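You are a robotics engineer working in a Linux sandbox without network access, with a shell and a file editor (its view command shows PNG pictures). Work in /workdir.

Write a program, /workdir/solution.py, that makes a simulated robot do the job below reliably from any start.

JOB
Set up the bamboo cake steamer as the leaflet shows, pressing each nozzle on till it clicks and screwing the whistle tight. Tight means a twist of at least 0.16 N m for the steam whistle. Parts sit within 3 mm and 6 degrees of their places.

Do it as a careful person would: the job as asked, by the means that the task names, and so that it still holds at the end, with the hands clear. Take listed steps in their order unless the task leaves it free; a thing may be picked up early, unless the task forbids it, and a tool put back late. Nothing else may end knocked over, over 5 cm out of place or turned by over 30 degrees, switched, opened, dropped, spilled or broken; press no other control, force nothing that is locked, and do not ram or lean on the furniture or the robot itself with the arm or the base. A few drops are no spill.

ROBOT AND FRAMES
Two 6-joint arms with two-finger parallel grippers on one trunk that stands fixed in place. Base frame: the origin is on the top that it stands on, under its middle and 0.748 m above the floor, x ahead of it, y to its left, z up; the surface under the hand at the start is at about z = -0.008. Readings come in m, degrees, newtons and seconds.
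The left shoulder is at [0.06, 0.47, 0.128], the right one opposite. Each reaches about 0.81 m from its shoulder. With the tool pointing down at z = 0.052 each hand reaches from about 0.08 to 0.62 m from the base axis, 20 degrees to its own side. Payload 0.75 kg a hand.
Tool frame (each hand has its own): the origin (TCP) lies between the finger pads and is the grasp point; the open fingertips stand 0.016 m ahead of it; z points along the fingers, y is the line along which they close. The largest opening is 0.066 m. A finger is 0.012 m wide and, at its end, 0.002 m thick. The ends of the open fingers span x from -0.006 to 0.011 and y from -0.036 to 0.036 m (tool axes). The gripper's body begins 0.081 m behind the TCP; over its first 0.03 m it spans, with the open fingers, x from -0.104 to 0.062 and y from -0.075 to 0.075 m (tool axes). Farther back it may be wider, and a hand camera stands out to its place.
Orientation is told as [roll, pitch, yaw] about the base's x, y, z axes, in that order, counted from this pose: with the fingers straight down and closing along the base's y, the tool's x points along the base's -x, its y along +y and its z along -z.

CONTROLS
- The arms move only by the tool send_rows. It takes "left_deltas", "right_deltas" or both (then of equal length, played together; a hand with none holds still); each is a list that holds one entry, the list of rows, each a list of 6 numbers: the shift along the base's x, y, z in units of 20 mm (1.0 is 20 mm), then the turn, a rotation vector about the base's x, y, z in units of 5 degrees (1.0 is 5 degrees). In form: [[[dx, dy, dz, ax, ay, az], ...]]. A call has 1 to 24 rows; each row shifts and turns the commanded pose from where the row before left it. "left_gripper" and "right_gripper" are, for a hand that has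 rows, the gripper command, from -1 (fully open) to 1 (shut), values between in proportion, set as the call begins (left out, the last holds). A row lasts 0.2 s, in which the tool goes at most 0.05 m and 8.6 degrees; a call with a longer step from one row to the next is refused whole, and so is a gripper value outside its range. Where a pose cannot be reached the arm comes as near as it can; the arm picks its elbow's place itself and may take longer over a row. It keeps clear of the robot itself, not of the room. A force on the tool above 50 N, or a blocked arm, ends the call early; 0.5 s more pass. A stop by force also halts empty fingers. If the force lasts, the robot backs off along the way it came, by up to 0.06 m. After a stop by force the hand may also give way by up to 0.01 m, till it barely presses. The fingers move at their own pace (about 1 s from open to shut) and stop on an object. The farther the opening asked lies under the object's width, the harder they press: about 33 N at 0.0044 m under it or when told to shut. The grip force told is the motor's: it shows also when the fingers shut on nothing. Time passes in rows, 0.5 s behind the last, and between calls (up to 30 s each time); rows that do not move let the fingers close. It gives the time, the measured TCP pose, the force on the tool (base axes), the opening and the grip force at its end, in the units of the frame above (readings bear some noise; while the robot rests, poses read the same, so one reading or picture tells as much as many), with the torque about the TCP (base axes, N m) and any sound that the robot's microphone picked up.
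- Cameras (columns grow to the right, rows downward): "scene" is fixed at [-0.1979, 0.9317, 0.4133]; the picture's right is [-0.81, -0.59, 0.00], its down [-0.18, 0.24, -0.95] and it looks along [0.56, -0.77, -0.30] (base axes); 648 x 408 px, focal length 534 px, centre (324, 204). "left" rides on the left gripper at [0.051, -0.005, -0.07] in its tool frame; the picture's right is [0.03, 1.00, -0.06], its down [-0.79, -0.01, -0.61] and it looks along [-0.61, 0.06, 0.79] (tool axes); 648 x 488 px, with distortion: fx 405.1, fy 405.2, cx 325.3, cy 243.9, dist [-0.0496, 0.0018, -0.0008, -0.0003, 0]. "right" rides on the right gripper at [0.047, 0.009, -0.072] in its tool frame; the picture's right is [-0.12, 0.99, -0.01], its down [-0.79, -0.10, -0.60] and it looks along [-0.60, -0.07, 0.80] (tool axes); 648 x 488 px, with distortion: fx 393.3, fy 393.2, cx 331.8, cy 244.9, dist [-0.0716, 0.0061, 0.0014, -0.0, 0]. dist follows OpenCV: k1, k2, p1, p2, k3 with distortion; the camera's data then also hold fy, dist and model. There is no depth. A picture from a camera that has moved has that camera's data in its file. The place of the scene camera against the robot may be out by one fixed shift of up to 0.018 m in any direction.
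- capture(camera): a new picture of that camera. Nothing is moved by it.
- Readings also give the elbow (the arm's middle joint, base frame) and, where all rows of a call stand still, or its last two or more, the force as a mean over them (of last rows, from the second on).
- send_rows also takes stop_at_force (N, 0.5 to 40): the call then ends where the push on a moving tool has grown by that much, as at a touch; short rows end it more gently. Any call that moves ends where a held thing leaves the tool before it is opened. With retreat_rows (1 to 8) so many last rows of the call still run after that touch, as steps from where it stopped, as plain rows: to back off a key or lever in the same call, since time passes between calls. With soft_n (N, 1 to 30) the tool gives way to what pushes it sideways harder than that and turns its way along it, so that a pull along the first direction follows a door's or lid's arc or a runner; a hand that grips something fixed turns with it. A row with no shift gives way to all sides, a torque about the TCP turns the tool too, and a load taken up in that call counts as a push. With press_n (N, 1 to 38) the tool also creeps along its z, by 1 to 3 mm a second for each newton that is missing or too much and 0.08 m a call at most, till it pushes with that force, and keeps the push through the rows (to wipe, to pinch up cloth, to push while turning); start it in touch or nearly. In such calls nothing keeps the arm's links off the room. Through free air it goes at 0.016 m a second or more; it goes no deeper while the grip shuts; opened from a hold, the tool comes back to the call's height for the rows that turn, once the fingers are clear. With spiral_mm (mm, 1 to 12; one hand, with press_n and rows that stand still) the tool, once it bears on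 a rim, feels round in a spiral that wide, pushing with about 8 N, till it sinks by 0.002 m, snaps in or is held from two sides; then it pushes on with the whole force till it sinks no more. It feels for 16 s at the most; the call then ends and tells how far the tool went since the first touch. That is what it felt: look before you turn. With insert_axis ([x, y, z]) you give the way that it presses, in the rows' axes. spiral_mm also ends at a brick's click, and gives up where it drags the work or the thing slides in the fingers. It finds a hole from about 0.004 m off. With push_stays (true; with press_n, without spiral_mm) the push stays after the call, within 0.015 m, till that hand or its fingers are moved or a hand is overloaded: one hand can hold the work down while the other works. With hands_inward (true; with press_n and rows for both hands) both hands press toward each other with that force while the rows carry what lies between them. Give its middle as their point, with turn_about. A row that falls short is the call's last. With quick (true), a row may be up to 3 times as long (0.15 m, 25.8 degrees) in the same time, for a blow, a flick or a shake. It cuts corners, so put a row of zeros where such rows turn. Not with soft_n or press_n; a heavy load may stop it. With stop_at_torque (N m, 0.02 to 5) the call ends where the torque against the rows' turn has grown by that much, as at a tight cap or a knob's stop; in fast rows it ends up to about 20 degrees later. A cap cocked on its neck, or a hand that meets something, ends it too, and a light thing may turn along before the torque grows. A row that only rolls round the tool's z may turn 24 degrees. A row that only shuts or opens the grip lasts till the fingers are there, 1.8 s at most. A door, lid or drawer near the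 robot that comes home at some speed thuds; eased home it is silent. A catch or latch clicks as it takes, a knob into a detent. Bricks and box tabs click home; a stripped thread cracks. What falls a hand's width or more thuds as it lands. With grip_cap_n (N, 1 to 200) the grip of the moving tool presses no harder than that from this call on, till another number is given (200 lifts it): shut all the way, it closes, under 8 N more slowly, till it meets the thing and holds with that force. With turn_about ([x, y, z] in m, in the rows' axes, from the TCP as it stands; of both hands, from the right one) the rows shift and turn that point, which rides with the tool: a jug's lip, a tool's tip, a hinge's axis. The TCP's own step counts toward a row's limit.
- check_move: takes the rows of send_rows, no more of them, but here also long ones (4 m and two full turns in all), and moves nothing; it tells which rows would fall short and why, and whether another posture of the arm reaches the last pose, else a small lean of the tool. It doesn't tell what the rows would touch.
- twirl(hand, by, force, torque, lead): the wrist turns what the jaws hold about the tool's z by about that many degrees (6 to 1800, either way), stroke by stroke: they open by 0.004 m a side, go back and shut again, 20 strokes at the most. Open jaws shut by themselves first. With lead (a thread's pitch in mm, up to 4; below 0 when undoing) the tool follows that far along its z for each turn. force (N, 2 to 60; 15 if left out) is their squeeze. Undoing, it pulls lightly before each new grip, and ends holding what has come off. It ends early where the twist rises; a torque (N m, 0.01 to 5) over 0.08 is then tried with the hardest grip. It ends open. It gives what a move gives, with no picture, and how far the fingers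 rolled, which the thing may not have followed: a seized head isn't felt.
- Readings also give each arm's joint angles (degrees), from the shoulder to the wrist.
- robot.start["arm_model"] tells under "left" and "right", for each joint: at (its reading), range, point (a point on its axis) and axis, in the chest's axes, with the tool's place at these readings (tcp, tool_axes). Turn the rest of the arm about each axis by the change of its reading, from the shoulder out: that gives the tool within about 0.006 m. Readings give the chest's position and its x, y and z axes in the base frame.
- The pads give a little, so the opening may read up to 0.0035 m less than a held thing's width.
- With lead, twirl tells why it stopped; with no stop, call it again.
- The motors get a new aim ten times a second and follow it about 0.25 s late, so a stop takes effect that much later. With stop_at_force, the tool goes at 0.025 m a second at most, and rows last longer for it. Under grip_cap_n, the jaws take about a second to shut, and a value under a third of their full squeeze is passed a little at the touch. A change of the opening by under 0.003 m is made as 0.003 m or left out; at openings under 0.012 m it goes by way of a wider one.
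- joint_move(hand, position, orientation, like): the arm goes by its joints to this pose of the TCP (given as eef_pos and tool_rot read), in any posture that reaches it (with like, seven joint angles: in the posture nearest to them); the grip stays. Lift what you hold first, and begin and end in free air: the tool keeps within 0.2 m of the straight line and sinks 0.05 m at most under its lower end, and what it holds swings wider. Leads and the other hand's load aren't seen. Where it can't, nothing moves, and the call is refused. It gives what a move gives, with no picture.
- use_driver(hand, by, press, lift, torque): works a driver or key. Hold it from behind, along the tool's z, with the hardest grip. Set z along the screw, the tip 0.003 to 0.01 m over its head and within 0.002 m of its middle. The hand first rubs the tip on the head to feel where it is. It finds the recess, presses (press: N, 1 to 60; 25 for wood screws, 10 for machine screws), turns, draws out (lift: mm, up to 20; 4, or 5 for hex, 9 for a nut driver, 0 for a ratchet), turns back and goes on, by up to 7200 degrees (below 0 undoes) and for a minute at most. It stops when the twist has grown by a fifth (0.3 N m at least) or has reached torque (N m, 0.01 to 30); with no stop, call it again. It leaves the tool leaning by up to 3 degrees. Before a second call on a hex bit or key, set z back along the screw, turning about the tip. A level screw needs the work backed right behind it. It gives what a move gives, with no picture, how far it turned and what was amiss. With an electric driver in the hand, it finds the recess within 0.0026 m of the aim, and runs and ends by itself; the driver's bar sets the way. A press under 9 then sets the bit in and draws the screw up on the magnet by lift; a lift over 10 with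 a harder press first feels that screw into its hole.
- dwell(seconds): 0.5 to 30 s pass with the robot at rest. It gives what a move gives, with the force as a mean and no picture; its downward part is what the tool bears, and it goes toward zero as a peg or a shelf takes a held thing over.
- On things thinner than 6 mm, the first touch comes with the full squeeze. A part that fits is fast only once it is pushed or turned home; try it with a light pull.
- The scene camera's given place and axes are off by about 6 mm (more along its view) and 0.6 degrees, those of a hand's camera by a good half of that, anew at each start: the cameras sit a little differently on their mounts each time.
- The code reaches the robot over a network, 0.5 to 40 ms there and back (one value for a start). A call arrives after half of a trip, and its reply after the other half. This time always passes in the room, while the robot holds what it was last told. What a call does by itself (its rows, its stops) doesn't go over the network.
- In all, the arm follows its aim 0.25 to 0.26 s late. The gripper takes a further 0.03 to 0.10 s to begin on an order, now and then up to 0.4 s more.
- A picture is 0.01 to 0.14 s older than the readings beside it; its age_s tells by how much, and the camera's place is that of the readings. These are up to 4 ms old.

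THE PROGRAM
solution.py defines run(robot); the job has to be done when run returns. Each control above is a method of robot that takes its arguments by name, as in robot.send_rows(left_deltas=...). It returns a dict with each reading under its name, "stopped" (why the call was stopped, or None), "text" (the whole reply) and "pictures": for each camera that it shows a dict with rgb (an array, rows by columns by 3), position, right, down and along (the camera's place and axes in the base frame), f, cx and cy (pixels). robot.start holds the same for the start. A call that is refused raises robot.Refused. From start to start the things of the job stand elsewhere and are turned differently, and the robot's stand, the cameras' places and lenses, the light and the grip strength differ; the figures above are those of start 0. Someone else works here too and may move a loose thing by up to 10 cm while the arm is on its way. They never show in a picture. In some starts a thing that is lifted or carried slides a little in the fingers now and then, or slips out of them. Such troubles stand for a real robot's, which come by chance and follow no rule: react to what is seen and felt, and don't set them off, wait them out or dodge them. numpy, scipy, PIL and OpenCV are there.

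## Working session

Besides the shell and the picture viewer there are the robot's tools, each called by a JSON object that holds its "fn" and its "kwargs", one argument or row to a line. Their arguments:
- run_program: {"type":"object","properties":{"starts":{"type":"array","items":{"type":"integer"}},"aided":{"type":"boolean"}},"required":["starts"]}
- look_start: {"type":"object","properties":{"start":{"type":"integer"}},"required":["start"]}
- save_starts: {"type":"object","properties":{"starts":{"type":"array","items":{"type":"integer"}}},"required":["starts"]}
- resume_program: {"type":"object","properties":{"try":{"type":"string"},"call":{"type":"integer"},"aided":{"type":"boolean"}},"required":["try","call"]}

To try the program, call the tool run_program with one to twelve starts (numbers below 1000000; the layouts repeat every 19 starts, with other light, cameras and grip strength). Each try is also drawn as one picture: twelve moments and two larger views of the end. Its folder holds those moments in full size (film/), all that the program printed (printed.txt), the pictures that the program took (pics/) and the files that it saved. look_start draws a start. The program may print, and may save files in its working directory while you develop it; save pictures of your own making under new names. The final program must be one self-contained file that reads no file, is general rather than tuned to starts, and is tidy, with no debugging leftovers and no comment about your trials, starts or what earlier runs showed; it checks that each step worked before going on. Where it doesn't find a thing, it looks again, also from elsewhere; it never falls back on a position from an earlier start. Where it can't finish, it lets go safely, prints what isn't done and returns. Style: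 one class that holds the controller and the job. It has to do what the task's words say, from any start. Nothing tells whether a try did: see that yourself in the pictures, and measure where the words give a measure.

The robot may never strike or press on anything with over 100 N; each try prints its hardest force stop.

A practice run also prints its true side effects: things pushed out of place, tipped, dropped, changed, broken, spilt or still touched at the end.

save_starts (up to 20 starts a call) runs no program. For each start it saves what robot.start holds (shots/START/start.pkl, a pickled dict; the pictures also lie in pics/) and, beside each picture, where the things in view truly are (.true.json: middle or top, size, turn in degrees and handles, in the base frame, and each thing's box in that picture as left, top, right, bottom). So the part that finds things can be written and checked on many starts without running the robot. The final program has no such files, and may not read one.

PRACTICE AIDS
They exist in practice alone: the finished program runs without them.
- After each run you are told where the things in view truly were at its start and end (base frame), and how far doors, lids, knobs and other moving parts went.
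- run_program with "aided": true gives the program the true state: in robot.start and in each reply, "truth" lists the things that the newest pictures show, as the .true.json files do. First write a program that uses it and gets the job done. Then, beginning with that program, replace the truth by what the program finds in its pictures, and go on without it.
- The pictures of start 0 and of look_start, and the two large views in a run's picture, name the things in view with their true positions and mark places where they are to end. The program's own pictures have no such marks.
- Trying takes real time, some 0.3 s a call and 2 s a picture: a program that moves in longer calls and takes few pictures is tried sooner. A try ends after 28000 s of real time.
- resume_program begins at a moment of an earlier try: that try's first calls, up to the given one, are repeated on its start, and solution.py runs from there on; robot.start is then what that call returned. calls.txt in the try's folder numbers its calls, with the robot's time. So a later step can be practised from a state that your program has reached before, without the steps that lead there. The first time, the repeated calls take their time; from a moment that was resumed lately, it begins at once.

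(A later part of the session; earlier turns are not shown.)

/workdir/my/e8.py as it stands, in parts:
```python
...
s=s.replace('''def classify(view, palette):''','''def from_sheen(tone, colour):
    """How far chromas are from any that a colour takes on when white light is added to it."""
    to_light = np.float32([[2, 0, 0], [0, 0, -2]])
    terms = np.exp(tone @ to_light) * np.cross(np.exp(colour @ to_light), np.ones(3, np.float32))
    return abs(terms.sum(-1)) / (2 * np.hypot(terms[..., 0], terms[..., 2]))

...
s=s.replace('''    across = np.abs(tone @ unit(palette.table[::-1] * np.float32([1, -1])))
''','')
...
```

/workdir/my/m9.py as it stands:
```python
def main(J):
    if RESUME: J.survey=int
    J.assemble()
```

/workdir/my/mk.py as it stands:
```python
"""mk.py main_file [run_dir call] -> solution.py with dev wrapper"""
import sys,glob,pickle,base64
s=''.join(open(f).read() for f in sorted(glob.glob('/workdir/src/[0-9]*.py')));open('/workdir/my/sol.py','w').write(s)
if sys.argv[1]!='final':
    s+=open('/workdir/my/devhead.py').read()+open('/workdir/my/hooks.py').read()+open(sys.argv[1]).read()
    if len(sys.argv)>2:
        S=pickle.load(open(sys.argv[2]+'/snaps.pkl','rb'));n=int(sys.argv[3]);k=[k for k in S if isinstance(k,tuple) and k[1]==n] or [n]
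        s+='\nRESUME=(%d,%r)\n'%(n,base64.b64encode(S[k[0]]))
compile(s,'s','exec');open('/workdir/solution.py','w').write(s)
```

{"fn": "run_program", "kwargs": {
  "starts": [700,701,702,703,704,705]
}}

```text
start 700: the program ran to its end; ended at 820 s after 584 calls; force stops 0; side effects: none; picture: runs/043_start700/film.png
truly, at the start (base frame, m): cake boiler middle [0.397, 0.043, 0.041], turned 88.0 degrees; bamboo tube middle [0.264, -0.335, 0.031], turned -107.0 degrees; tube strainer middle [0.373, 0.465, 0.019], turned 82.0 degrees; tube lid middle [0.251, 0.118, 0.012], turned 109.0 degrees; bamboo tube middle [0.558, 0.292, 0.031], turned 62.0 degrees; tube strainer middle [0.5, 0.39, 0.019], turned -112.0 degrees; tube lid middle [0.217, -0.204, 0.012], turned 135.0 degrees; bamboo tube middle [0.271, -0.118, 0.031], turned 179.0 degrees; tube strainer middle [0.145, 0.149, 0.019], turned -152.0 degrees; tube lid middle [0.31, -0.427, 0.012], turned 150.0 degrees; bamboo tube middle [0.411, 0.346, 0.031], turned -166.0 degrees; tube strainer middle [0.302, 0.239, 0.019], turned 29.0 degrees; tube lid middle [0.554, -0.335, 0.012], turned -20.0 degrees; steam nozzle middle [0.423, -0.231, 0.01], turned 125.0 degrees; steam nozzle middle [0.13, -0.096, 0.01], turned 169.0 degrees; steam nozzle middle [0.207, 0.017, 0.01], turned 63.0 degrees
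truly, at the end (base frame, m): cake boiler middle [0.397, 0.043, 0.041], turned 88.0 degrees; bamboo tube middle [0.393, -0.073, 0.111], turned -93.0 degrees; tube lid middle [0.4, 0.115, 0.15], turned 122.0 degrees; bamboo tube middle [0.398, 0.051, 0.111], turned 36.0 degrees; tube lid middle [0.398, 0.051, 0.15], turned 92.0 degrees; bamboo tube middle [0.396, -0.011, 0.111], turned 173.0 degrees; tube lid middle [0.393, -0.073, 0.15], turned -172.0 degrees; bamboo tube middle [0.399, 0.114, 0.111], turned 168.0 degrees; tube lid middle [0.396, -0.01, 0.15], turned 13.0 degrees; steam nozzle middle [0.394, -0.072, 0.079], turned 138.0 degrees; steam nozzle middle [0.396, -0.011, 0.079], turned 143.0 degrees; steam nozzle middle [0.398, 0.051, 0.079], turned 88.0 degrees; steam nozzle middle [0.4, 0.113, 0.079], turned -21.0 degrees; steam whistle middle [0.401, 0.171, 0.102], turned -24.0 degrees
the whistle is tightened to 0.57 N m
the steamer is set up

start 701: the program ran to its end; ended at 1075 s after 737 calls; force stops 1, the hardest at 50 N; side effects: none; picture: runs/043_start701/film.png
truly, at the start (base frame, m): cake boiler middle [0.315, -0.144, 0.04], turned 17.0 degrees; bamboo tube middle [0.463, -0.249, 0.03], turned -167.0 degrees; tube strainer middle [0.212, 0.095, 0.018], turned -175.0 degrees; tube lid middle [0.611, -0.352, 0.01], turned -129.0 degrees; bamboo tube middle [0.336, 0.222, 0.03], turned 0.0 degrees; tube strainer middle [0.163, 0.364, 0.018], turned 63.0 degrees; tube lid middle [0.524, 0.381, 0.01], turned 29.0 degrees; bamboo tube middle [0.461, 0.245, 0.03], turned 5.0 degrees; tube strainer middle [0.245, 0.365, 0.018], turned 55.0 degrees; tube lid middle [0.426, -0.434, 0.01], turned -38.0 degrees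; bamboo tube middle [0.133, -0.324, 0.03], turned -124.0 degrees; tube strainer middle [0.269, 0.06, 0.018], turned 107.0 degrees; tube lid middle [0.39, 0.057, 0.01], turned 118.0 degrees; steam nozzle middle [0.208, -0.286, 0.008], turned 16.0 degrees; steam nozzle middle [0.368, -0.289, 0.008], turned -109.0 degrees; steam nozzle middle [0.304, -0.337, 0.008], turned -66.0 degrees
truly, at the end (base frame, m): cake boiler middle [0.315, -0.144, 0.04], turned 17.0 degrees; bamboo tube middle [0.263, -0.159, 0.112], turned -139.0 degrees; tube lid middle [0.263, -0.159, 0.151], turned -12.0 degrees; bamboo tube middle [0.324, -0.142, 0.112], turned -56.0 degrees; tube lid middle [0.384, -0.122, 0.151], turned -23.0 degrees; bamboo tube middle [0.384, -0.122, 0.112], turned -41.0 degrees; tube lid middle [0.202, -0.178, 0.151], turned 19.0 degrees; bamboo tube middle [0.203, -0.178, 0.112], turned -111.0 degrees; tube lid middle [0.324, -0.141, 0.151], turned 107.0 degrees; steam nozzle middle [0.383, -0.123, 0.079], turned -16.0 degrees; steam nozzle middle [0.323, -0.141, 0.079], turned -83.0 degrees; steam nozzle middle [0.263, -0.16, 0.079], turned -44.0 degrees; steam nozzle middle [0.202, -0.179, 0.079], turned -100.0 degrees; steam whistle middle [0.439, -0.106, 0.102], turned 162.0 degrees
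the whistle is tightened to 0.35 N m
trying again: the nozzle isn't where it was
the steamer is set up

start 702: the program ran to its end; ended at 871 s after 644 calls; force stops 0; side effects: none; picture: runs/043_start702/film.png
truly, at the start (base frame, m): cake boiler middle [0.382, -0.032, 0.041], turned -93.0 degrees; bamboo tube middle [0.453, 0.451, 0.03], turned -65.0 degrees; tube lid middle [0.335, -0.27, 0.009], turned 177.0 degrees; bamboo tube middle [0.282, 0.16, 0.03], turned 29.0 degrees; tube strainer middle [0.126, 0.222, 0.017], turned 96.0 degrees; tube lid middle [0.22, 0.037, 0.009], turned 86.0 degrees; bamboo tube middle [0.483, -0.165, 0.03], turned 65.0 degrees; tube strainer middle [0.212, -0.2, 0.017], turned -54.0 degrees; tube lid middle [0.273, 0.331, 0.009], turned -129.0 degrees; bamboo tube middle [0.427, -0.353, 0.03], turned -6.0 degrees; tube strainer middle [0.208, -0.257, 0.017], turned 84.0 degrees; tube lid middle [0.518, -0.293, 0.009], turned -145.0 degrees; steam nozzle middle [0.231, 0.117, 0.007], turned 148.0 degrees; steam nozzle middle [0.288, -0.396, 0.007], turned -79.0 degrees; steam nozzle middle [0.437, 0.187, 0.007], turned 66.0 degrees; steam nozzle middle [0.296, 0.248, 0.007], turned -148.0 degrees
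truly, at the end (base frame, m): cake boiler middle [0.383, -0.032, 0.041], turned -93.0 degrees; bamboo tube middle [0.39, 0.094, 0.118], turned -108.0 degrees; tube lid middle [0.383, -0.041, 0.16], turned -157.0 degrees; bamboo tube middle [0.386, 0.026, 0.118], turned 31.0 degrees; tube lid middle [0.387, 0.026, 0.16], turned 103.0 degrees; bamboo tube middle [0.383, -0.04, 0.118], turned 86.0 degrees; tube lid middle [0.39, 0.094, 0.16], turned -142.0 degrees; bamboo tube middle [0.378, -0.109, 0.118], turned 25.0 degrees; tube lid middle [0.379, -0.109, 0.16], turned -113.0 degrees; steam nozzle middle [0.382, -0.041, 0.082], turned 125.0 degrees; steam nozzle middle [0.378, -0.108, 0.082], turned -46.0 degrees; steam nozzle middle [0.386, 0.027, 0.082], turned 83.0 degrees; steam whistle middle [0.374, -0.171, 0.107], turned -4.0 degrees
the whistle is tightened to 0.77 N m
the steamer is set up

start 703: the program ran to its end; ended at 1134 s after 749 calls; force stops 0; side effects: none; picture: runs/043_start703/film.png
truly, at the start (base frame, m): cake boiler middle [0.419, -0.066, 0.036], turned 72.0 degrees; bamboo tube middle [0.463, 0.398, 0.025], turned 150.0 degrees; tube strainer middle [0.195, -0.468, 0.013], turned -14.0 degrees; tube lid middle [0.556, 0.25, 0.006], turned -112.0 degrees; bamboo tube middle [0.228, 0.316, 0.025], turned -1.0 degrees; tube strainer middle [0.263, -0.311, 0.013], turned -42.0 degrees; tube lid middle [0.353, -0.275, 0.006], turned -45.0 degrees; bamboo tube middle [0.325, 0.199, 0.025], turned -71.0 degrees; tube strainer middle [0.287, -0.435, 0.013], turned 30.0 degrees; tube lid middle [0.627, 0.334, 0.006], turned 145.0 degrees; bamboo tube middle [0.335, 0.511, 0.025], turned -152.0 degrees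; tube lid middle [0.229, 0.047, 0.006], turned -167.0 degrees; steam nozzle middle [0.195, -0.005, 0.003], turned -177.0 degrees; steam nozzle middle [0.134, -0.243, 0.003], turned 115.0 degrees; steam nozzle middle [0.463, 0.32, 0.003], turned 30.0 degrees; steam nozzle middle [0.614, -0.341, 0.003], turned -170.0 degrees
truly, at the end (base frame, m): cake boiler middle [0.419, -0.066, 0.036], turned 72.0 degrees; bamboo tube middle [0.422, -0.057, 0.108], turned 86.0 degrees; tube lid middle [0.422, -0.057, 0.148], turned -177.0 degrees; bamboo tube middle [0.402, -0.118, 0.108], turned -32.0 degrees; tube lid middle [0.382, -0.179, 0.148], turned 76.0 degrees; bamboo tube middle [0.382, -0.179, 0.108], turned -104.0 degrees; bamboo tube middle [0.442, 0.002, 0.108], turned 147.0 degrees; tube lid middle [0.402, -0.118, 0.148], turned 169.0 degrees; steam nozzle middle [0.421, -0.058, 0.075], turned 153.0 degrees; steam nozzle middle [0.401, -0.119, 0.075], turned 92.0 degrees; steam nozzle middle [0.381, -0.179, 0.075], turned -4.0 degrees
the whistle is tightened to 0.46 N m
the steamer is set up

start 704: the program ran to its end; ended at 920 s after 664 calls; force stops 0; side effects: none; picture: runs/043_start704/film.png
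truly, at the start (base frame, m): cake boiler middle [0.395, -0.026, 0.044], turned -93.0 degrees; bamboo tube middle [0.637, 0.284, 0.033], turned 55.0 degrees; tube strainer middle [0.236, -0.079, 0.019], turned 63.0 degrees; tube lid middle [0.325, 0.225, 0.011], turned 46.0 degrees; bamboo tube middle [0.264, 0.309, 0.033], turned 157.0 degrees; tube strainer middle [0.151, 0.072, 0.019], turned -143.0 degrees; tube lid middle [0.286, -0.427, 0.011], turned -109.0 degrees; bamboo tube middle [0.339, -0.353, 0.033], turned -107.0 degrees; tube strainer middle [0.454, 0.457, 0.019], turned -155.0 degrees; tube lid middle [0.284, 0.043, 0.011], turned 28.0 degrees; bamboo tube middle [0.268, -0.343, 0.033], turned 106.0 degrees; tube strainer middle [0.55, -0.338, 0.019], turned -65.0 degrees; tube lid middle [0.196, 0.004, 0.011], turned -125.0 degrees; steam nozzle middle [0.277, -0.231, 0.008], turned -73.0 degrees; steam nozzle middle [0.162, -0.218, 0.008], turned -56.0 degrees; steam nozzle middle [0.438, -0.353, 0.008], turned -43.0 degrees
truly, at the end (base frame, m): cake boiler middle [0.396, -0.026, 0.044], turned -93.0 degrees; bamboo tube middle [0.398, 0.037, 0.125], turned 32.0 degrees; tube lid middle [0.402, 0.107, 0.17], turned 29.0 degrees; bamboo tube middle [0.402, 0.107, 0.125], turned 150.0 degrees; tube lid middle [0.392, -0.106, 0.17], turned -72.0 degrees; bamboo tube middle [0.392, -0.106, 0.125], turned -79.0 degrees; tube lid middle [0.398, 0.036, 0.17], turned 15.0 degrees; bamboo tube middle [0.396, -0.035, 0.125], turned 128.0 degrees; tube lid middle [0.396, -0.034, 0.17], turned -143.0 degrees; steam nozzle middle [0.399, 0.036, 0.088], turned -46.0 degrees; steam nozzle middle [0.402, 0.107, 0.088], turned -20.0 degrees; steam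 nozzle middle [0.395, -0.035, 0.088], turned -5.0 degrees; steam nozzle middle [0.392, -0.107, 0.088], turned 33.0 degrees; steam whistle middle [0.388, -0.173, 0.114], turned -66.0 degrees
the whistle is tightened to 0.58 N m
the steamer is set up

start 705: the program ran to its end; ended at 895 s after 628 calls; force stops 0; side effects: none; picture: runs/043_start705/film.png
truly, at the start (base frame, m): cake boiler middle [0.368, 0.02, 0.042], turned -82.0 degrees; bamboo tube middle [0.126, 0.207, 0.031], turned 12.0 degrees; tube strainer middle [0.368, 0.229, 0.019], turned 42.0 degrees; tube lid middle [0.534, -0.464, 0.011], turned -128.0 degrees; bamboo tube middle [0.565, 0.347, 0.031], turned -120.0 degrees; tube strainer middle [0.374, 0.537, 0.019], turned -152.0 degrees; tube lid middle [0.143, -0.112, 0.011], turned 14.0 degrees; bamboo tube middle [0.467, -0.244, 0.031], turned 84.0 degrees; tube strainer middle [0.236, 0.335, 0.019], turned 58.0 degrees; tube lid middle [0.241, 0.012, 0.011], turned 175.0 degrees; bamboo tube middle [0.486, -0.075, 0.031], turned -85.0 degrees; tube strainer middle [0.386, -0.385, 0.019], turned -82.0 degrees; tube lid middle [0.468, -0.32, 0.011], turned -120.0 degrees; steam nozzle middle [0.538, -0.37, 0.008], turned -89.0 degrees; steam nozzle middle [0.268, -0.358, 0.008], turned 77.0 degrees; steam nozzle middle [0.228, 0.228, 0.008], turned 177.0 degrees
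truly, at the end (base frame, m): cake boiler middle [0.368, 0.019, 0.042], turned -82.0 degrees; bamboo tube middle [0.36, 0.076, 0.118], turned 40.0 degrees; tube lid middle [0.38, -0.057, 0.16], turned -74.0 degrees; bamboo tube middle [0.35, 0.143, 0.118], turned 38.0 degrees; tube lid middle [0.361, 0.075, 0.16], turned 43.0 degrees; bamboo tube middle [0.38, -0.057, 0.118], turned 106.0 degrees; tube lid middle [0.35, 0.143, 0.16], turned 163.0 degrees; bamboo tube middle [0.37, 0.011, 0.118], turned -66.0 degrees; tube lid middle [0.371, 0.011, 0.16], turned -77.0 degrees; steam nozzle middle [0.379, -0.056, 0.083], turned -49.0 degrees; steam nozzle middle [0.369, 0.01, 0.083], turned 107.0 degrees; steam nozzle middle [0.35, 0.143, 0.083], turned -179.0 degrees; steam nozzle middle [0.359, 0.077, 0.083], turned -132.0 degrees; steam whistle middle [0.388, -0.118, 0.108], turned 142.0 degrees
the whistle is tightened to 0.52 N m
the steamer is set up
```

```bash
cd /workdir; ls runs/043_start703; ls runs/043_start703/pics | wc -l; ls runs/043_start703/pics | tail -4; cat my/mont.py; cat > my/endv.py <<'E'
import sys,glob,cv2,numpy as np
rows=[]
for d in sorted(glob.glob('/workdir/runs/%s_*'%sys.argv[1])):
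    fs=sorted(glob.glob(d+'/pics/*.png'),key=lambda f:int(f.split('/')[-1].split('_')[0]));row=[]
    for i in map(int,sys.argv[2:]):
        im=cv2.resize(cv2.imread(fs[i]),(330,248),interpolation=cv2.INTER_AREA);cv2.putText(im,'%s %d'%(d[-3:],i),(4,18),0,.6,(0,255,255),2);row.append(im)
    rows.append(np.hstack(row))
cv2.imwrite('/workdir/my/end_%s.png'%sys.argv[1],np.vstack(rows))
E
python my/endv.py 043 -17 -4 -3 -2 -1; grep -n -i -B1 -A1 "stop" runs/043_start701/calls.txt | head
```

```text
calls.txt
film
film.png
pics
printed.txt
solution.py
218
798_right.json
798_right.png
800_right.json
800_right.png
import sys,cv2,numpy as np,glob
def mont(ims,cols,w,out='/workdir/my/z.png'):
    ims=[cv2.resize(i,(w,int(w*ims[0].shape[0]/ims[0].shape[1])),interpolation=cv2.INTER_AREA) for i in ims]
    while len(ims)%cols: ims.append(ims[0]*0)
    cv2.imwrite(out,np.vstack([np.hstack(ims[k:k+cols]) for k in range(0,len(ims),cols)]))
if __name__=='__main__':
    ims=[]
    for f in sys.argv[3:]:
        im=cv2.imread(f);cv2.putText(im,f.split('/')[-1][:-4],(5,30),0,1,(0,255,255),2);ims.append(im)
    mont(ims,int(sys.argv[1]),int(sys.argv[2]))
```

View /workdir/my/end_043.png

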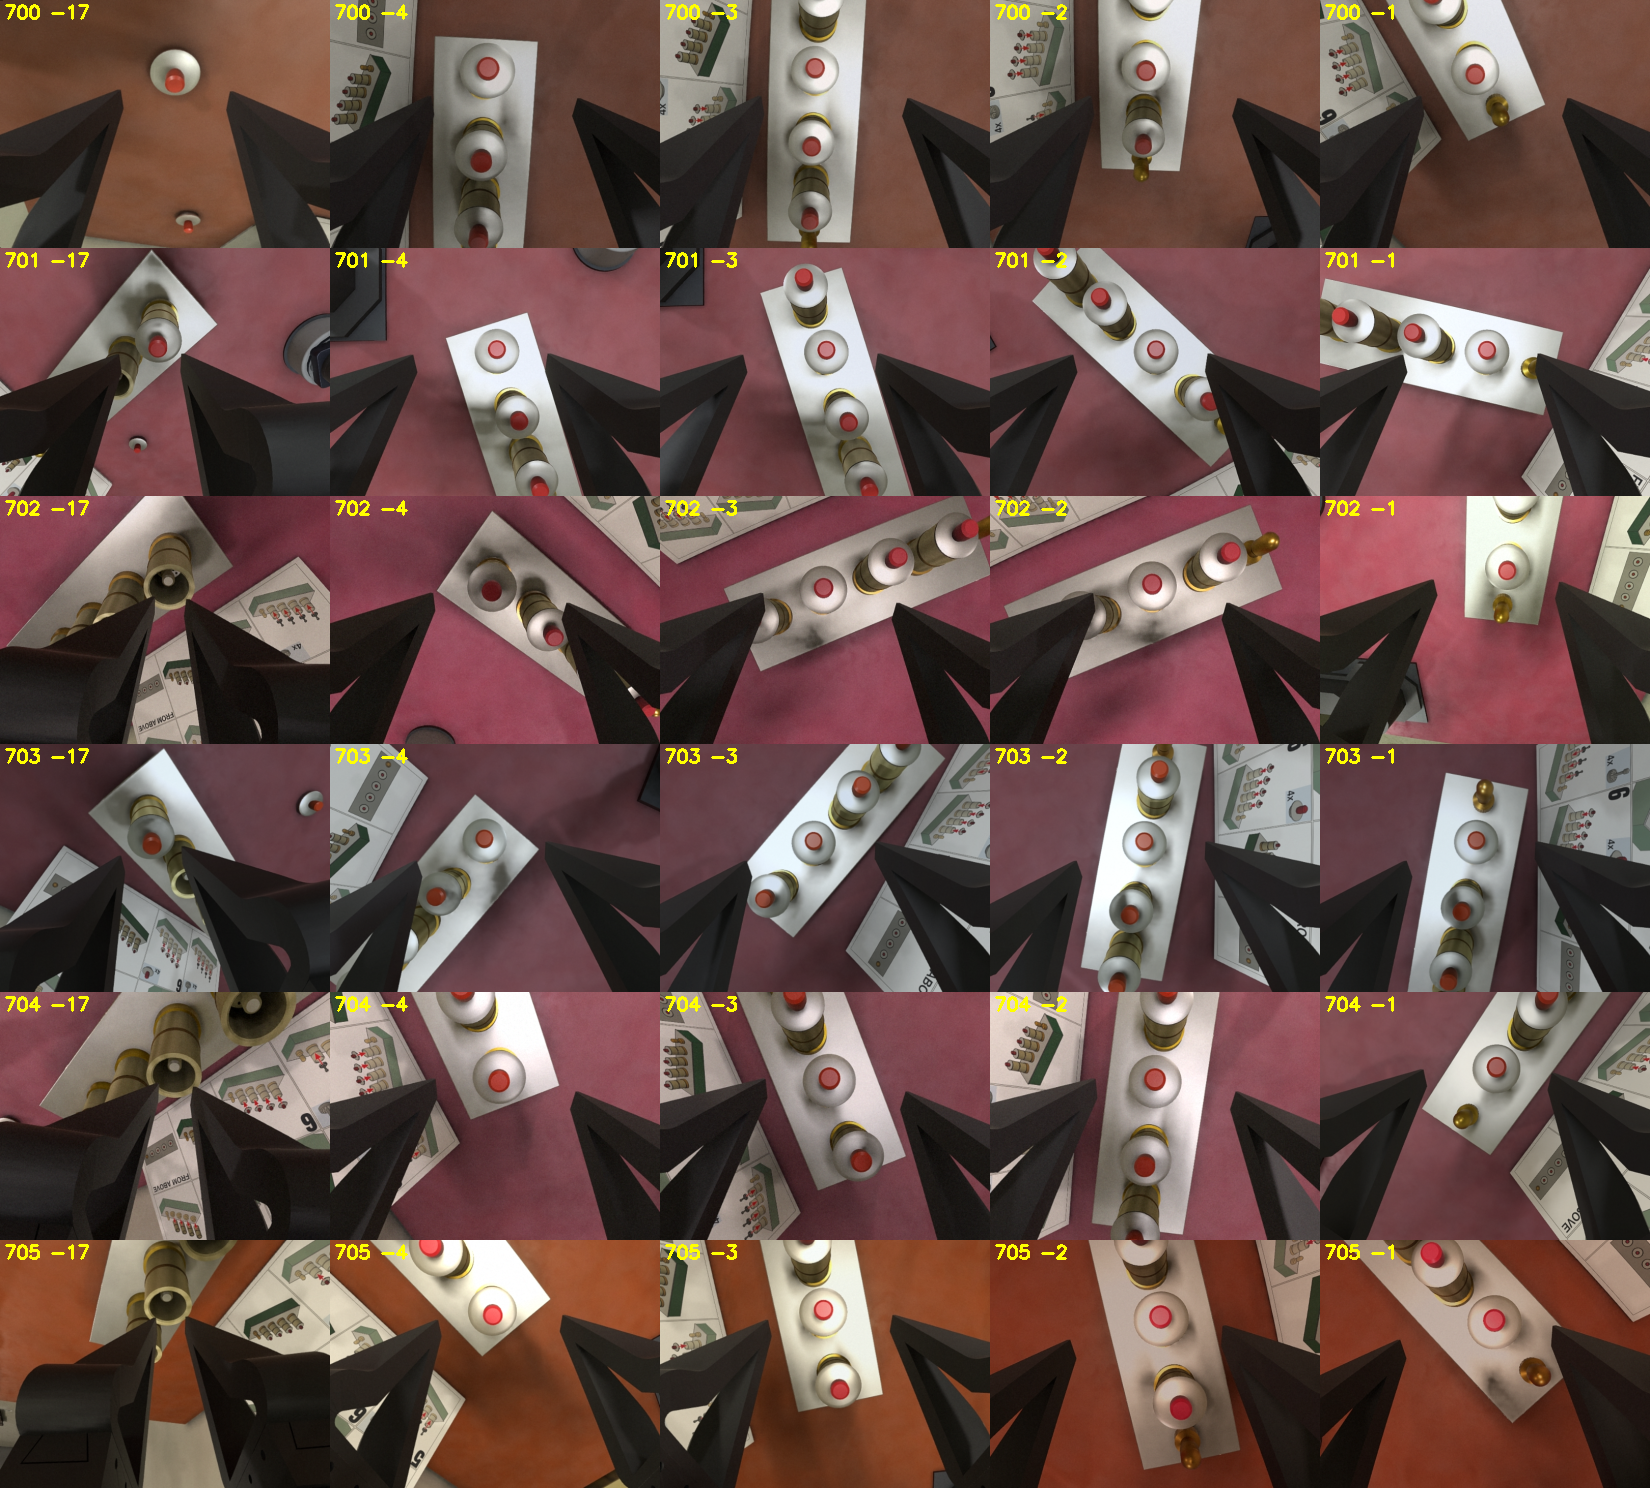

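{"fn": "run_program", "kwargs": {
  "starts": [706,707,708,709,717,718]
}}

```text
start 706: the program ran to its end; ended at 935 s after 663 calls; force stops 0; side effects: none; picture: runs/044_start706/film.png
truly, at the start (base frame, m): cake boiler middle [0.321, -0.04, 0.041], turned -103.0 degrees; bamboo tube middle [0.355, 0.391, 0.03], turned 86.0 degrees; tube strainer middle [0.078, -0.144, 0.016], turned -151.0 degrees; tube lid middle [0.356, 0.181, 0.008], turned -24.0 degrees; bamboo tube middle [0.18, 0.003, 0.03], turned -133.0 degrees; tube strainer middle [0.112, 0.308, 0.016], turned -50.0 degrees; tube lid middle [0.18, -0.218, 0.008], turned -91.0 degrees; bamboo tube middle [0.439, -0.347, 0.03], turned 34.0 degrees; tube strainer middle [0.075, 0.114, 0.016], turned 49.0 degrees; tube lid middle [0.383, -0.249, 0.008], turned -170.0 degrees; bamboo tube middle [0.235, -0.265, 0.03], turned 35.0 degrees; tube strainer middle [0.427, -0.065, 0.016], turned 122.0 degrees; tube lid middle [0.219, 0.346, 0.008], turned 170.0 degrees; steam nozzle middle [0.328, -0.382, 0.005], turned -37.0 degrees; steam nozzle middle [0.19, -0.449, 0.005], turned 94.0 degrees; steam nozzle middle [0.194, -0.121, 0.005], turned -88.0 degrees
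truly, at the end (base frame, m): cake boiler middle [0.321, -0.039, 0.041], turned -103.0 degrees; bamboo tube middle [0.351, 0.091, 0.122], turned 49.0 degrees; tube lid middle [0.335, 0.021, 0.166], turned 0.0 degrees; bamboo tube middle [0.335, 0.022, 0.122], turned -125.0 degrees; tube lid middle [0.318, -0.05, 0.166], turned -95.0 degrees; bamboo tube middle [0.302, -0.119, 0.122], turned 12.0 degrees; tube lid middle [0.303, -0.119, 0.166], turned 148.0 degrees; bamboo tube middle [0.319, -0.049, 0.122], turned 75.0 degrees; tube lid middle [0.351, 0.09, 0.166], turned 152.0 degrees; steam nozzle middle [0.319, -0.049, 0.085], turned 1.0 degrees; steam nozzle middle [0.303, -0.118, 0.085], turned -140.0 degrees; steam nozzle middle [0.335, 0.021, 0.085], turned -36.0 degrees; steam nozzle middle [0.351, 0.09, 0.085], turned -115.0 degrees; steam whistle middle [0.288, -0.182, 0.111], turned -133.0 degrees
the whistle is tightened to 0.55 N m
the steamer is set up

start 707: the program ran to its end; ended at 1009 s after 698 calls; force stops 0; side effects: none; picture: runs/044_start707/film.png
truly, at the start (base frame, m): cake boiler middle [0.404, -0.13, 0.039], turned 88.0 degrees; bamboo tube middle [0.204, -0.283, 0.028], turned -169.0 degrees; tube strainer middle [0.26, -0.135, 0.016], turned 148.0 degrees; tube lid middle [0.382, -0.38, 0.009], turned 67.0 degrees; bamboo tube middle [0.201, 0.361, 0.028], turned -49.0 degrees; tube strainer middle [0.283, 0.373, 0.016], turned 164.0 degrees; tube lid middle [0.286, -0.354, 0.009], turned 172.0 degrees; bamboo tube middle [0.363, 0.183, 0.028], turned 137.0 degrees; tube strainer middle [0.279, 0.294, 0.016], turned 97.0 degrees; tube lid middle [0.485, -0.356, 0.009], turned 132.0 degrees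; bamboo tube middle [0.602, -0.473, 0.028], turned -47.0 degrees; tube strainer middle [0.652, -0.321, 0.016], turned 146.0 degrees; tube lid middle [0.065, -0.321, 0.009], turned 67.0 degrees; steam nozzle middle [0.477, 0.292, 0.007], turned 161.0 degrees; steam nozzle middle [0.348, -0.513, 0.007], turned 22.0 degrees; steam nozzle middle [0.239, 0.134, 0.007], turned 37.0 degrees
truly, at the end (base frame, m): cake boiler middle [0.403, -0.129, 0.039], turned 89.0 degrees; bamboo tube middle [0.402, -0.184, 0.11], turned -180.0 degrees; tube lid middle [0.401, -0.247, 0.149], turned 85.0 degrees; bamboo tube middle [0.406, -0.058, 0.11], turned -162.0 degrees; tube lid middle [0.404, -0.121, 0.149], turned -175.0 degrees; bamboo tube middle [0.403, -0.121, 0.11], turned 87.0 degrees; tube strainer middle [0.404, -0.121, 0.109], turned 38.0 degrees; tube lid middle [0.403, -0.184, 0.149], turned 174.0 degrees; bamboo tube middle [0.401, -0.247, 0.11], turned -12.0 degrees; tube lid middle [0.406, -0.057, 0.149], turned 162.0 degrees; steam nozzle middle [0.405, -0.058, 0.077], turned 95.0 degrees; steam nozzle middle [0.401, -0.247, 0.077], turned 65.0 degrees; steam nozzle middle [0.404, -0.121, 0.077], turned 4.0 degrees; steam nozzle middle [0.402, -0.184, 0.077], turned 174.0 degrees; steam whistle middle [0.407, 0.001, 0.1], turned 90.0 degrees; scrap tray middle [0.383, 0.86, 0.011], turned -88.0 degrees
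the whistle is tightened to 0.40 N m
the steamer is set up

start 708: the program ran to its end; ended at 902 s after 645 calls; force stops 0; side effects: none; picture: runs/044_start708/film.png
truly, at the start (base frame, m): cake boiler middle [0.316, 0.061, 0.045], turned -93.0 degrees; bamboo tube middle [0.389, 0.303, 0.034], turned 35.0 degrees; tube strainer middle [0.402, -0.006, 0.022], turned 103.0 degrees; tube lid middle [0.198, 0.062, 0.014], turned 176.0 degrees; bamboo tube middle [0.388, -0.277, 0.034], turned 126.0 degrees; tube strainer middle [0.42, 0.063, 0.022], turned 128.0 degrees; tube lid middle [0.248, -0.344, 0.014], turned 41.0 degrees; bamboo tube middle [0.315, -0.291, 0.034], turned 86.0 degrees; tube strainer middle [0.183, 0.366, 0.022], turned 151.0 degrees; tube lid middle [0.418, -0.21, 0.014], turned 16.0 degrees; bamboo tube middle [0.265, 0.54, 0.034], turned -137.0 degrees; tube strainer middle [0.421, 0.181, 0.022], turned 47.0 degrees; tube lid middle [0.342, 0.408, 0.014], turned -34.0 degrees; steam nozzle middle [0.21, 0.218, 0.012], turned 95.0 degrees; steam nozzle middle [0.227, -0.195, 0.012], turned -70.0 degrees; steam nozzle middle [0.535, -0.15, 0.012], turned -25.0 degrees
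truly, at the end (base frame, m): cake boiler middle [0.316, 0.061, 0.045], turned -93.0 degrees; bamboo tube middle [0.32, 0.118, 0.119], turned 11.0 degrees; tube lid middle [0.319, 0.118, 0.16], turned -82.0 degrees; bamboo tube middle [0.316, 0.052, 0.119], turned 163.0 degrees; tube lid middle [0.314, -0.013, 0.16], turned 68.0 degrees; bamboo tube middle [0.313, -0.013, 0.119], turned 111.0 degrees; tube lid middle [0.316, 0.051, 0.16], turned 52.0 degrees; bamboo tube middle [0.322, 0.183, 0.119], turned 161.0 degrees; tube lid middle [0.322, 0.183, 0.16], turned -68.0 degrees; steam nozzle middle [0.322, 0.183, 0.085], turned 93.0 degrees; steam nozzle middle [0.316, 0.052, 0.085], turned -63.0 degrees; steam nozzle middle [0.319, 0.118, 0.085], turned 48.0 degrees; steam nozzle middle [0.312, -0.013, 0.085], turned -58.0 degrees; steam whistle middle [0.309, -0.074, 0.109], turned -160.0 degrees
the whistle is tightened to 0.48 N m
the steamer is set up

start 709: the program ran to its end; ended at 999 s after 699 calls; force stops 0; side effects: none; picture: runs/044_start709/film.png
truly, at the start (base frame, m): cake boiler middle [0.361, 0.022, 0.036], turned -104.0 degrees; bamboo tube middle [0.485, 0.395, 0.025], turned -147.0 degrees; tube strainer middle [0.209, 0.243, 0.013], turned 141.0 degrees; tube lid middle [0.491, -0.293, 0.005], turned 174.0 degrees; bamboo tube middle [0.395, 0.297, 0.025], turned 12.0 degrees; tube strainer middle [0.604, 0.258, 0.013], turned -104.0 degrees; tube lid middle [0.457, -0.15, 0.005], turned 16.0 degrees; bamboo tube middle [0.64, 0.329, 0.025], turned 74.0 degrees; tube strainer middle [0.267, 0.119, 0.013], turned -39.0 degrees; tube lid middle [0.17, -0.348, 0.005], turned 171.0 degrees; bamboo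 tube middle [0.4, -0.383, 0.025], turned 9.0 degrees; tube strainer middle [0.152, -0.09, 0.013], turned 79.0 degrees; tube lid middle [0.179, -0.249, 0.005], turned 35.0 degrees; steam nozzle middle [0.165, 0.086, 0.002], turned -129.0 degrees; steam nozzle middle [0.503, 0.285, 0.002], turned -143.0 degrees; steam nozzle middle [0.243, -0.033, 0.002], turned -90.0 degrees
truly, at the end (base frame, m): cake boiler middle [0.361, 0.022, 0.036], turned -104.0 degrees; bamboo tube middle [0.392, 0.142, 0.112], turned 179.0 degrees; tube lid middle [0.359, 0.013, 0.153], turned -151.0 degrees; bamboo tube middle [0.359, 0.013, 0.112], turned -15.0 degrees; tube lid middle [0.392, 0.142, 0.153], turned 86.0 degrees; bamboo tube middle [0.375, 0.077, 0.112], turned 34.0 degrees; tube lid middle [0.343, -0.051, 0.153], turned 51.0 degrees; bamboo tube middle [0.342, -0.051, 0.112], turned 55.0 degrees; tube lid middle [0.376, 0.077, 0.153], turned 76.0 degrees; steam nozzle middle [0.375, 0.078, 0.077], turned -109.0 degrees; steam nozzle middle [0.392, 0.142, 0.077], turned 161.0 degrees; steam nozzle middle [0.358, 0.013, 0.077], turned -98.0 degrees; steam nozzle middle [0.342, -0.051, 0.077], turned 172.0 degrees; steam whistle middle [0.327, -0.111, 0.101], turned 86.0 degrees
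the whistle is tightened to 0.50 N m
trying again: the nozzle isn't where it was
the steamer is set up

start 717: the program ran to its end; ended at 955 s after 660 calls; force stops 0; side effects: none; picture: runs/044_start717/film.png
truly, at the start (base frame, m): cake boiler middle [0.184, 0.156, 0.034], turned 11.0 degrees; bamboo tube middle [0.313, -0.382, 0.024], turned 112.0 degrees; tube strainer middle [0.247, -0.093, 0.011], turned 55.0 degrees; tube lid middle [0.266, 0.575, 0.004], turned -127.0 degrees; bamboo tube middle [0.43, 0.479, 0.024], turned -175.0 degrees; tube strainer middle [-0.009, -0.327, 0.011], turned 161.0 degrees; tube lid middle [0.201, -0.412, 0.004], turned -164.0 degrees; bamboo tube middle [0.378, 0.376, 0.024], turned 63.0 degrees; tube strainer middle [0.371, -0.305, 0.011], turned -107.0 degrees; bamboo tube middle [0.324, 0.453, 0.024], turned 2.0 degrees; steam nozzle middle [-0.087, -0.055, 0.002], turned 54.0 degrees; steam nozzle middle [0.328, 0.3, 0.002], turned 67.0 degrees; steam whistle middle [0.264, 0.405, 0.002], turned -88.0 degrees; leaflet middle [0.464, 0.055, 0.121], turned -94.0 degrees
truly, at the end (base frame, m): cake boiler middle [0.185, 0.156, 0.034], turned 11.0 degrees; bamboo tube middle [0.067, 0.133, 0.107], turned -160.0 degrees; tube lid middle [0.257, 0.169, 0.147], turned 152.0 degrees; bamboo tube middle [0.257, 0.169, 0.107], turned 130.0 degrees; tube lid middle [0.067, 0.134, 0.147], turned 130.0 degrees; bamboo tube middle [0.131, 0.146, 0.107], turned 21.0 degrees; tube lid middle [0.131, 0.147, 0.147], turned 71.0 degrees; bamboo tube middle [0.194, 0.157, 0.107], turned -99.0 degrees; tube lid middle [0.194, 0.158, 0.147], turned -101.0 degrees; steam nozzle middle [0.257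, 0.169, 0.074], turned -34.0 degrees; steam nozzle middle [0.067, 0.133, 0.074], turned -160.0 degrees; steam nozzle middle [0.13, 0.145, 0.074], turned 172.0 degrees; steam nozzle middle [0.193, 0.157, 0.074], turned 62.0 degrees; steam whistle middle [0.315, 0.18, 0.097], turned -115.0 degrees
the whistle is tightened to 0.71 N m
trying again: the tube isn't where it was
the steamer is set up

start 718: the program ran to its end; ended at 1065 s after 724 calls; force stops 0; side effects: none; picture: runs/044_start718/film.png
truly, at the start (base frame, m): cake boiler middle [0.238, 0.068, 0.041], turned -12.0 degrees; bamboo tube middle [0.417, 0.375, 0.031], turned -86.0 degrees; tube strainer middle [0.147, -0.17, 0.019], turned 36.0 degrees; tube lid middle [0.683, -0.094, 0.011], turned 96.0 degrees; bamboo tube middle [0.352, -0.171, 0.031], turned 170.0 degrees; tube strainer middle [0.392, -0.094, 0.019], turned -169.0 degrees; tube lid middle [0.228, 0.318, 0.011], turned -132.0 degrees; bamboo tube middle [0.258, 0.397, 0.031], turned -86.0 degrees; tube strainer middle [0.427, 0.532, 0.019], turned -155.0 degrees; tube lid middle [0.25, 0.565, 0.011], turned 66.0 degrees; bamboo tube middle [0.327, 0.45, 0.031], turned -157.0 degrees; tube strainer middle [0.58, -0.299, 0.019], turned 180.0 degrees; tube lid middle [0.348, 0.292, 0.011], turned -107.0 degrees; steam nozzle middle [0.41, -0.221, 0.009], turned 65.0 degrees; steam nozzle middle [0.248, 0.241, 0.009], turned -43.0 degrees; steam nozzle middle [0.298, -0.071, 0.009], turned -27.0 degrees
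truly, at the end (base frame, m): cake boiler middle [0.239, 0.068, 0.041], turned -12.0 degrees; bamboo tube middle [0.248, 0.065, 0.114], turned -92.0 degrees; tube lid middle [0.31, 0.052, 0.154], turned 112.0 degrees; bamboo tube middle [0.31, 0.052, 0.114], turned -172.0 degrees; tube lid middle [0.186, 0.078, 0.154], turned -164.0 degrees; bamboo tube middle [0.185, 0.079, 0.114], turned -140.0 degrees; tube lid middle [0.123, 0.092, 0.154], turned -38.0 degrees; bamboo tube middle [0.122, 0.092, 0.114], turned 115.0 degrees; tube lid middle [0.248, 0.064, 0.154], turned -142.0 degrees; steam nozzle middle [0.247, 0.066, 0.081], turned 143.0 degrees; steam nozzle middle [0.122, 0.093, 0.081], turned -70.0 degrees; steam nozzle middle [0.185, 0.079, 0.081], turned -3.0 degrees; steam nozzle middle [0.31, 0.052, 0.081], turned 164.0 degrees; steam whistle middle [0.368, 0.039, 0.104], turned 134.0 degrees
trying again: the whistle slipped out of the fingers
trying again: the whistle slipped out of the fingers
trying again: the whistle slipped out of the fingers
trying again: the whistle slipped out of the fingers
the whistle is tightened to 0.68 N m
trying again: the nozzle slipped out of the fingers
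the steamer is set up
```

```bash
cd /workdir; sed -n '1,3p;200,215p' runs/043_start701/calls.txt; cat runs/043_start701/printed.txt; cat $(ls runs/043_start701/pics/*.json | tail -1)
```

```text
1 0.8 s joint_move
2 1.5 s joint_move
3 4.0 s send_rows
200 291.2 s send_rows
201 292.1 s send_rows
202 293.1 s send_rows
203 294.0 s send_rows
204 294.9 s send_rows
205 295.9 s send_rows
206 297.6 s send_rows
207 303.0 s send_rows
208 304.9 s send_rows
209 306.0 s send_rows
210 306.7 s send_rows
211 307.6 s send_rows
212 308.4 s send_rows
213 309.3 s send_rows
214 310.2 s send_rows
215 311.1 s send_rows
the whistle is tightened to 0.35 N m
trying again: the nozzle isn't where it was
the steamer is set up
{"position": [0.3949, -0.1401, 0.3302], "right": [0.8488, 0.5275, -0.0359], "down": [0.5286, -0.8485, 0.0268], "along": [-0.0163, -0.0418, -0.999], "f": 396.2, "cx": 327.0, "cy": 258.6, "fy": 397.8, "dist": [-0.0555, 0.0152, 0.0005, -0.0002, 0], "model": "radial", "age_s": 0.033}
```

```bash
cd /workdir; ls runs/044_start718/pics/*.png | sed 's/.*\///' | sort -n | sed -n 27,62p | tr '\n' ' '; python my/mont.py 6 275 $(ls runs/044_start718/pics/*.png | sort -t/ -k4 -n | sed -n 27,62p)
```

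```text
062_right.png 064_right.png 067_right.png 071_right.png 083_right.png 085_right.png 088_right.png 102_right.png 111_right.png 117_left.png 131_left.png 134_left.png 146_left.png 149_left.png 161_left.png 164_left.png 172_left.png 179_left.png 181_left.png 190_left.png 200_left.png 202_left.png 386_left.png 390_right.png 401_right.png 403_right.png 413_right.png 429_right.png 431_right.png 441_right.png 456_right.png 459_right.png 467_right.png 486_right.png 489_left.png 497_left.png 
```

View /workdir/my/z.png

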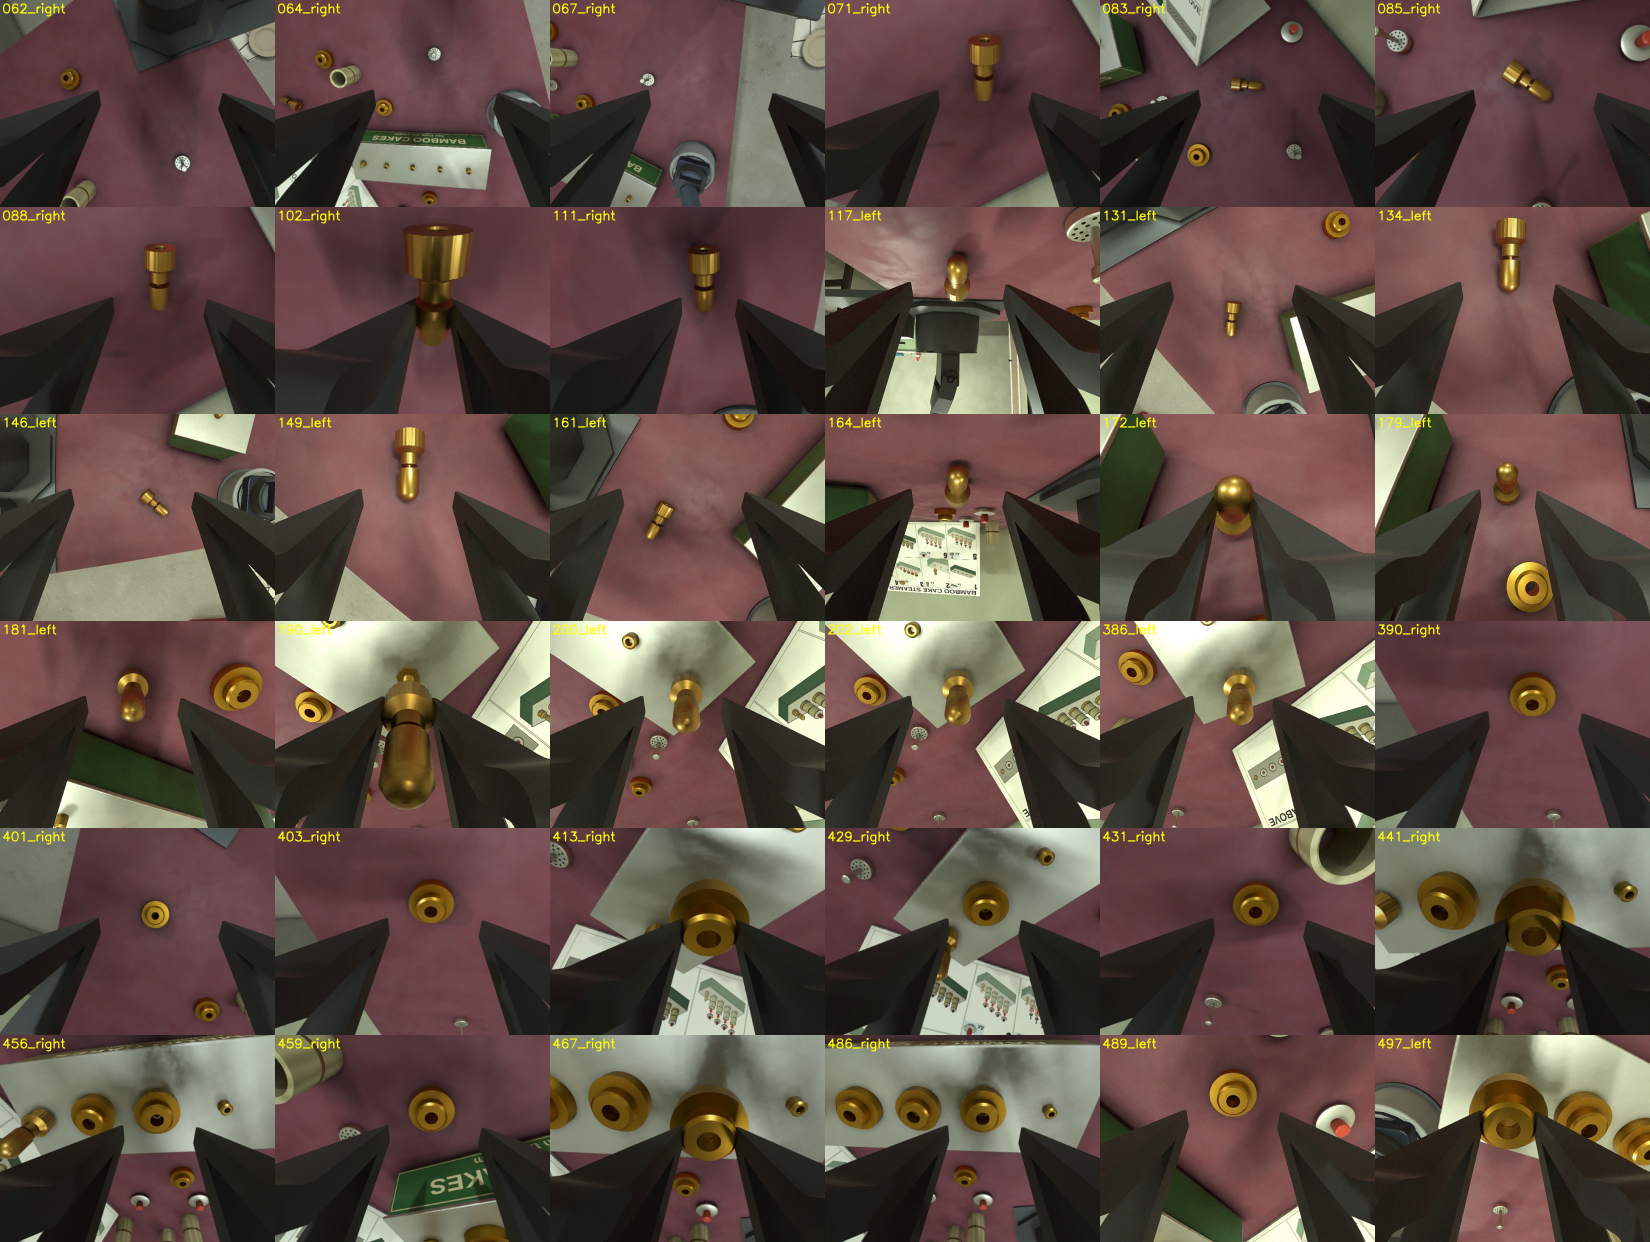

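```bash
cd /workdir; python my/mk.py my/m9.py
```

```text
(no output)
```

{"fn": "run_program", "kwargs": {
  "starts": [718,701],
  "aided": true
}}

```text
start 718: the program ran to its end; ended at 944 s after 664 calls; force stops 0; side effects: none; picture: runs/045_start718/film.png
truly, at the start (base frame, m): cake boiler middle [0.238, 0.068, 0.041], turned -12.0 degrees; bamboo tube middle [0.417, 0.375, 0.031], turned -86.0 degrees; tube strainer middle [0.147, -0.17, 0.019], turned 36.0 degrees; tube lid middle [0.683, -0.094, 0.011], turned 96.0 degrees; bamboo tube middle [0.352, -0.171, 0.031], turned 170.0 degrees; tube strainer middle [0.392, -0.094, 0.019], turned -169.0 degrees; tube lid middle [0.228, 0.318, 0.011], turned -132.0 degrees; bamboo tube middle [0.258, 0.397, 0.031], turned -86.0 degrees; tube strainer middle [0.427, 0.532, 0.019], turned -155.0 degrees; tube lid middle [0.25, 0.565, 0.011], turned 66.0 degrees; bamboo tube middle [0.327, 0.45, 0.031], turned -157.0 degrees; tube strainer middle [0.58, -0.299, 0.019], turned 180.0 degrees; tube lid middle [0.348, 0.292, 0.011], turned -107.0 degrees; steam nozzle middle [0.41, -0.221, 0.009], turned 65.0 degrees; steam nozzle middle [0.248, 0.241, 0.009], turned -43.0 degrees; steam nozzle middle [0.298, -0.071, 0.009], turned -27.0 degrees
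truly, at the end (base frame, m): cake boiler middle [0.239, 0.069, 0.041], turned -13.0 degrees; bamboo tube middle [0.247, 0.068, 0.114], turned -92.0 degrees; tube lid middle [0.31, 0.055, 0.154], turned 119.0 degrees; bamboo tube middle [0.31, 0.054, 0.114], turned -172.0 degrees; tube lid middle [0.184, 0.081, 0.154], turned -152.0 degrees; bamboo tube middle [0.185, 0.081, 0.114], turned -138.0 degrees; tube lid middle [0.122, 0.096, 0.154], turned -37.0 degrees; bamboo tube middle [0.122, 0.096, 0.114], turned 122.0 degrees; tube lid middle [0.247, 0.067, 0.154], turned -140.0 degrees; steam nozzle middle [0.247, 0.067, 0.081], turned 138.0 degrees; steam nozzle middle [0.122, 0.096, 0.081], turned -72.0 degrees; steam nozzle middle [0.185, 0.082, 0.081], turned -4.0 degrees; steam nozzle middle [0.31, 0.053, 0.081], turned 176.0 degrees; steam whistle middle [0.368, 0.04, 0.104], turned 161.0 degrees
the whistle is tightened to 0.38 N m
the steamer is set up
calls 664 MB 229 cpu 107

start 701: the program ran to its end; ended at 1064 s after 726 calls; force stops 0; side effects: none; picture: runs/045_start701/film.png
truly, at the start (base frame, m): cake boiler middle [0.315, -0.144, 0.04], turned 17.0 degrees; bamboo tube middle [0.463, -0.249, 0.03], turned -167.0 degrees; tube strainer middle [0.212, 0.095, 0.018], turned -175.0 degrees; tube lid middle [0.611, -0.352, 0.01], turned -129.0 degrees; bamboo tube middle [0.336, 0.222, 0.03], turned 0.0 degrees; tube strainer middle [0.163, 0.364, 0.018], turned 63.0 degrees; tube lid middle [0.524, 0.381, 0.01], turned 29.0 degrees; bamboo tube middle [0.461, 0.245, 0.03], turned 5.0 degrees; tube strainer middle [0.245, 0.365, 0.018], turned 55.0 degrees; tube lid middle [0.426, -0.434, 0.01], turned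 -38.0 degrees; bamboo tube middle [0.133, -0.324, 0.03], turned -124.0 degrees; tube strainer middle [0.269, 0.06, 0.018], turned 107.0 degrees; tube lid middle [0.39, 0.057, 0.01], turned 118.0 degrees; steam nozzle middle [0.208, -0.286, 0.008], turned 16.0 degrees; steam nozzle middle [0.368, -0.289, 0.008], turned -109.0 degrees; steam nozzle middle [0.304, -0.337, 0.008], turned -66.0 degrees
truly, at the end (base frame, m): cake boiler middle [0.315, -0.144, 0.04], turned 17.0 degrees; bamboo tube middle [0.263, -0.161, 0.112], turned -139.0 degrees; tube lid middle [0.263, -0.16, 0.151], turned -11.0 degrees; bamboo tube middle [0.324, -0.141, 0.112], turned -54.0 degrees; tube lid middle [0.384, -0.123, 0.151], turned -23.0 degrees; bamboo tube middle [0.384, -0.123, 0.112], turned -43.0 degrees; tube lid middle [0.203, -0.179, 0.151], turned 19.0 degrees; bamboo tube middle [0.203, -0.178, 0.112], turned -112.0 degrees; tube lid middle [0.324, -0.142, 0.151], turned 110.0 degrees; steam nozzle middle [0.384, -0.123, 0.079], turned -12.0 degrees; steam nozzle middle [0.323, -0.142, 0.079], turned -83.0 degrees; steam nozzle middle [0.263, -0.16, 0.079], turned -35.0 degrees; steam nozzle middle [0.203, -0.179, 0.079], turned -65.0 degrees; steam whistle middle [0.44, -0.106, 0.102], turned 162.0 degrees
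the whistle is tightened to 0.43 N m
trying again: the nozzle isn't where it was
the steamer is set up
calls 726 MB 236 cpu 131
```

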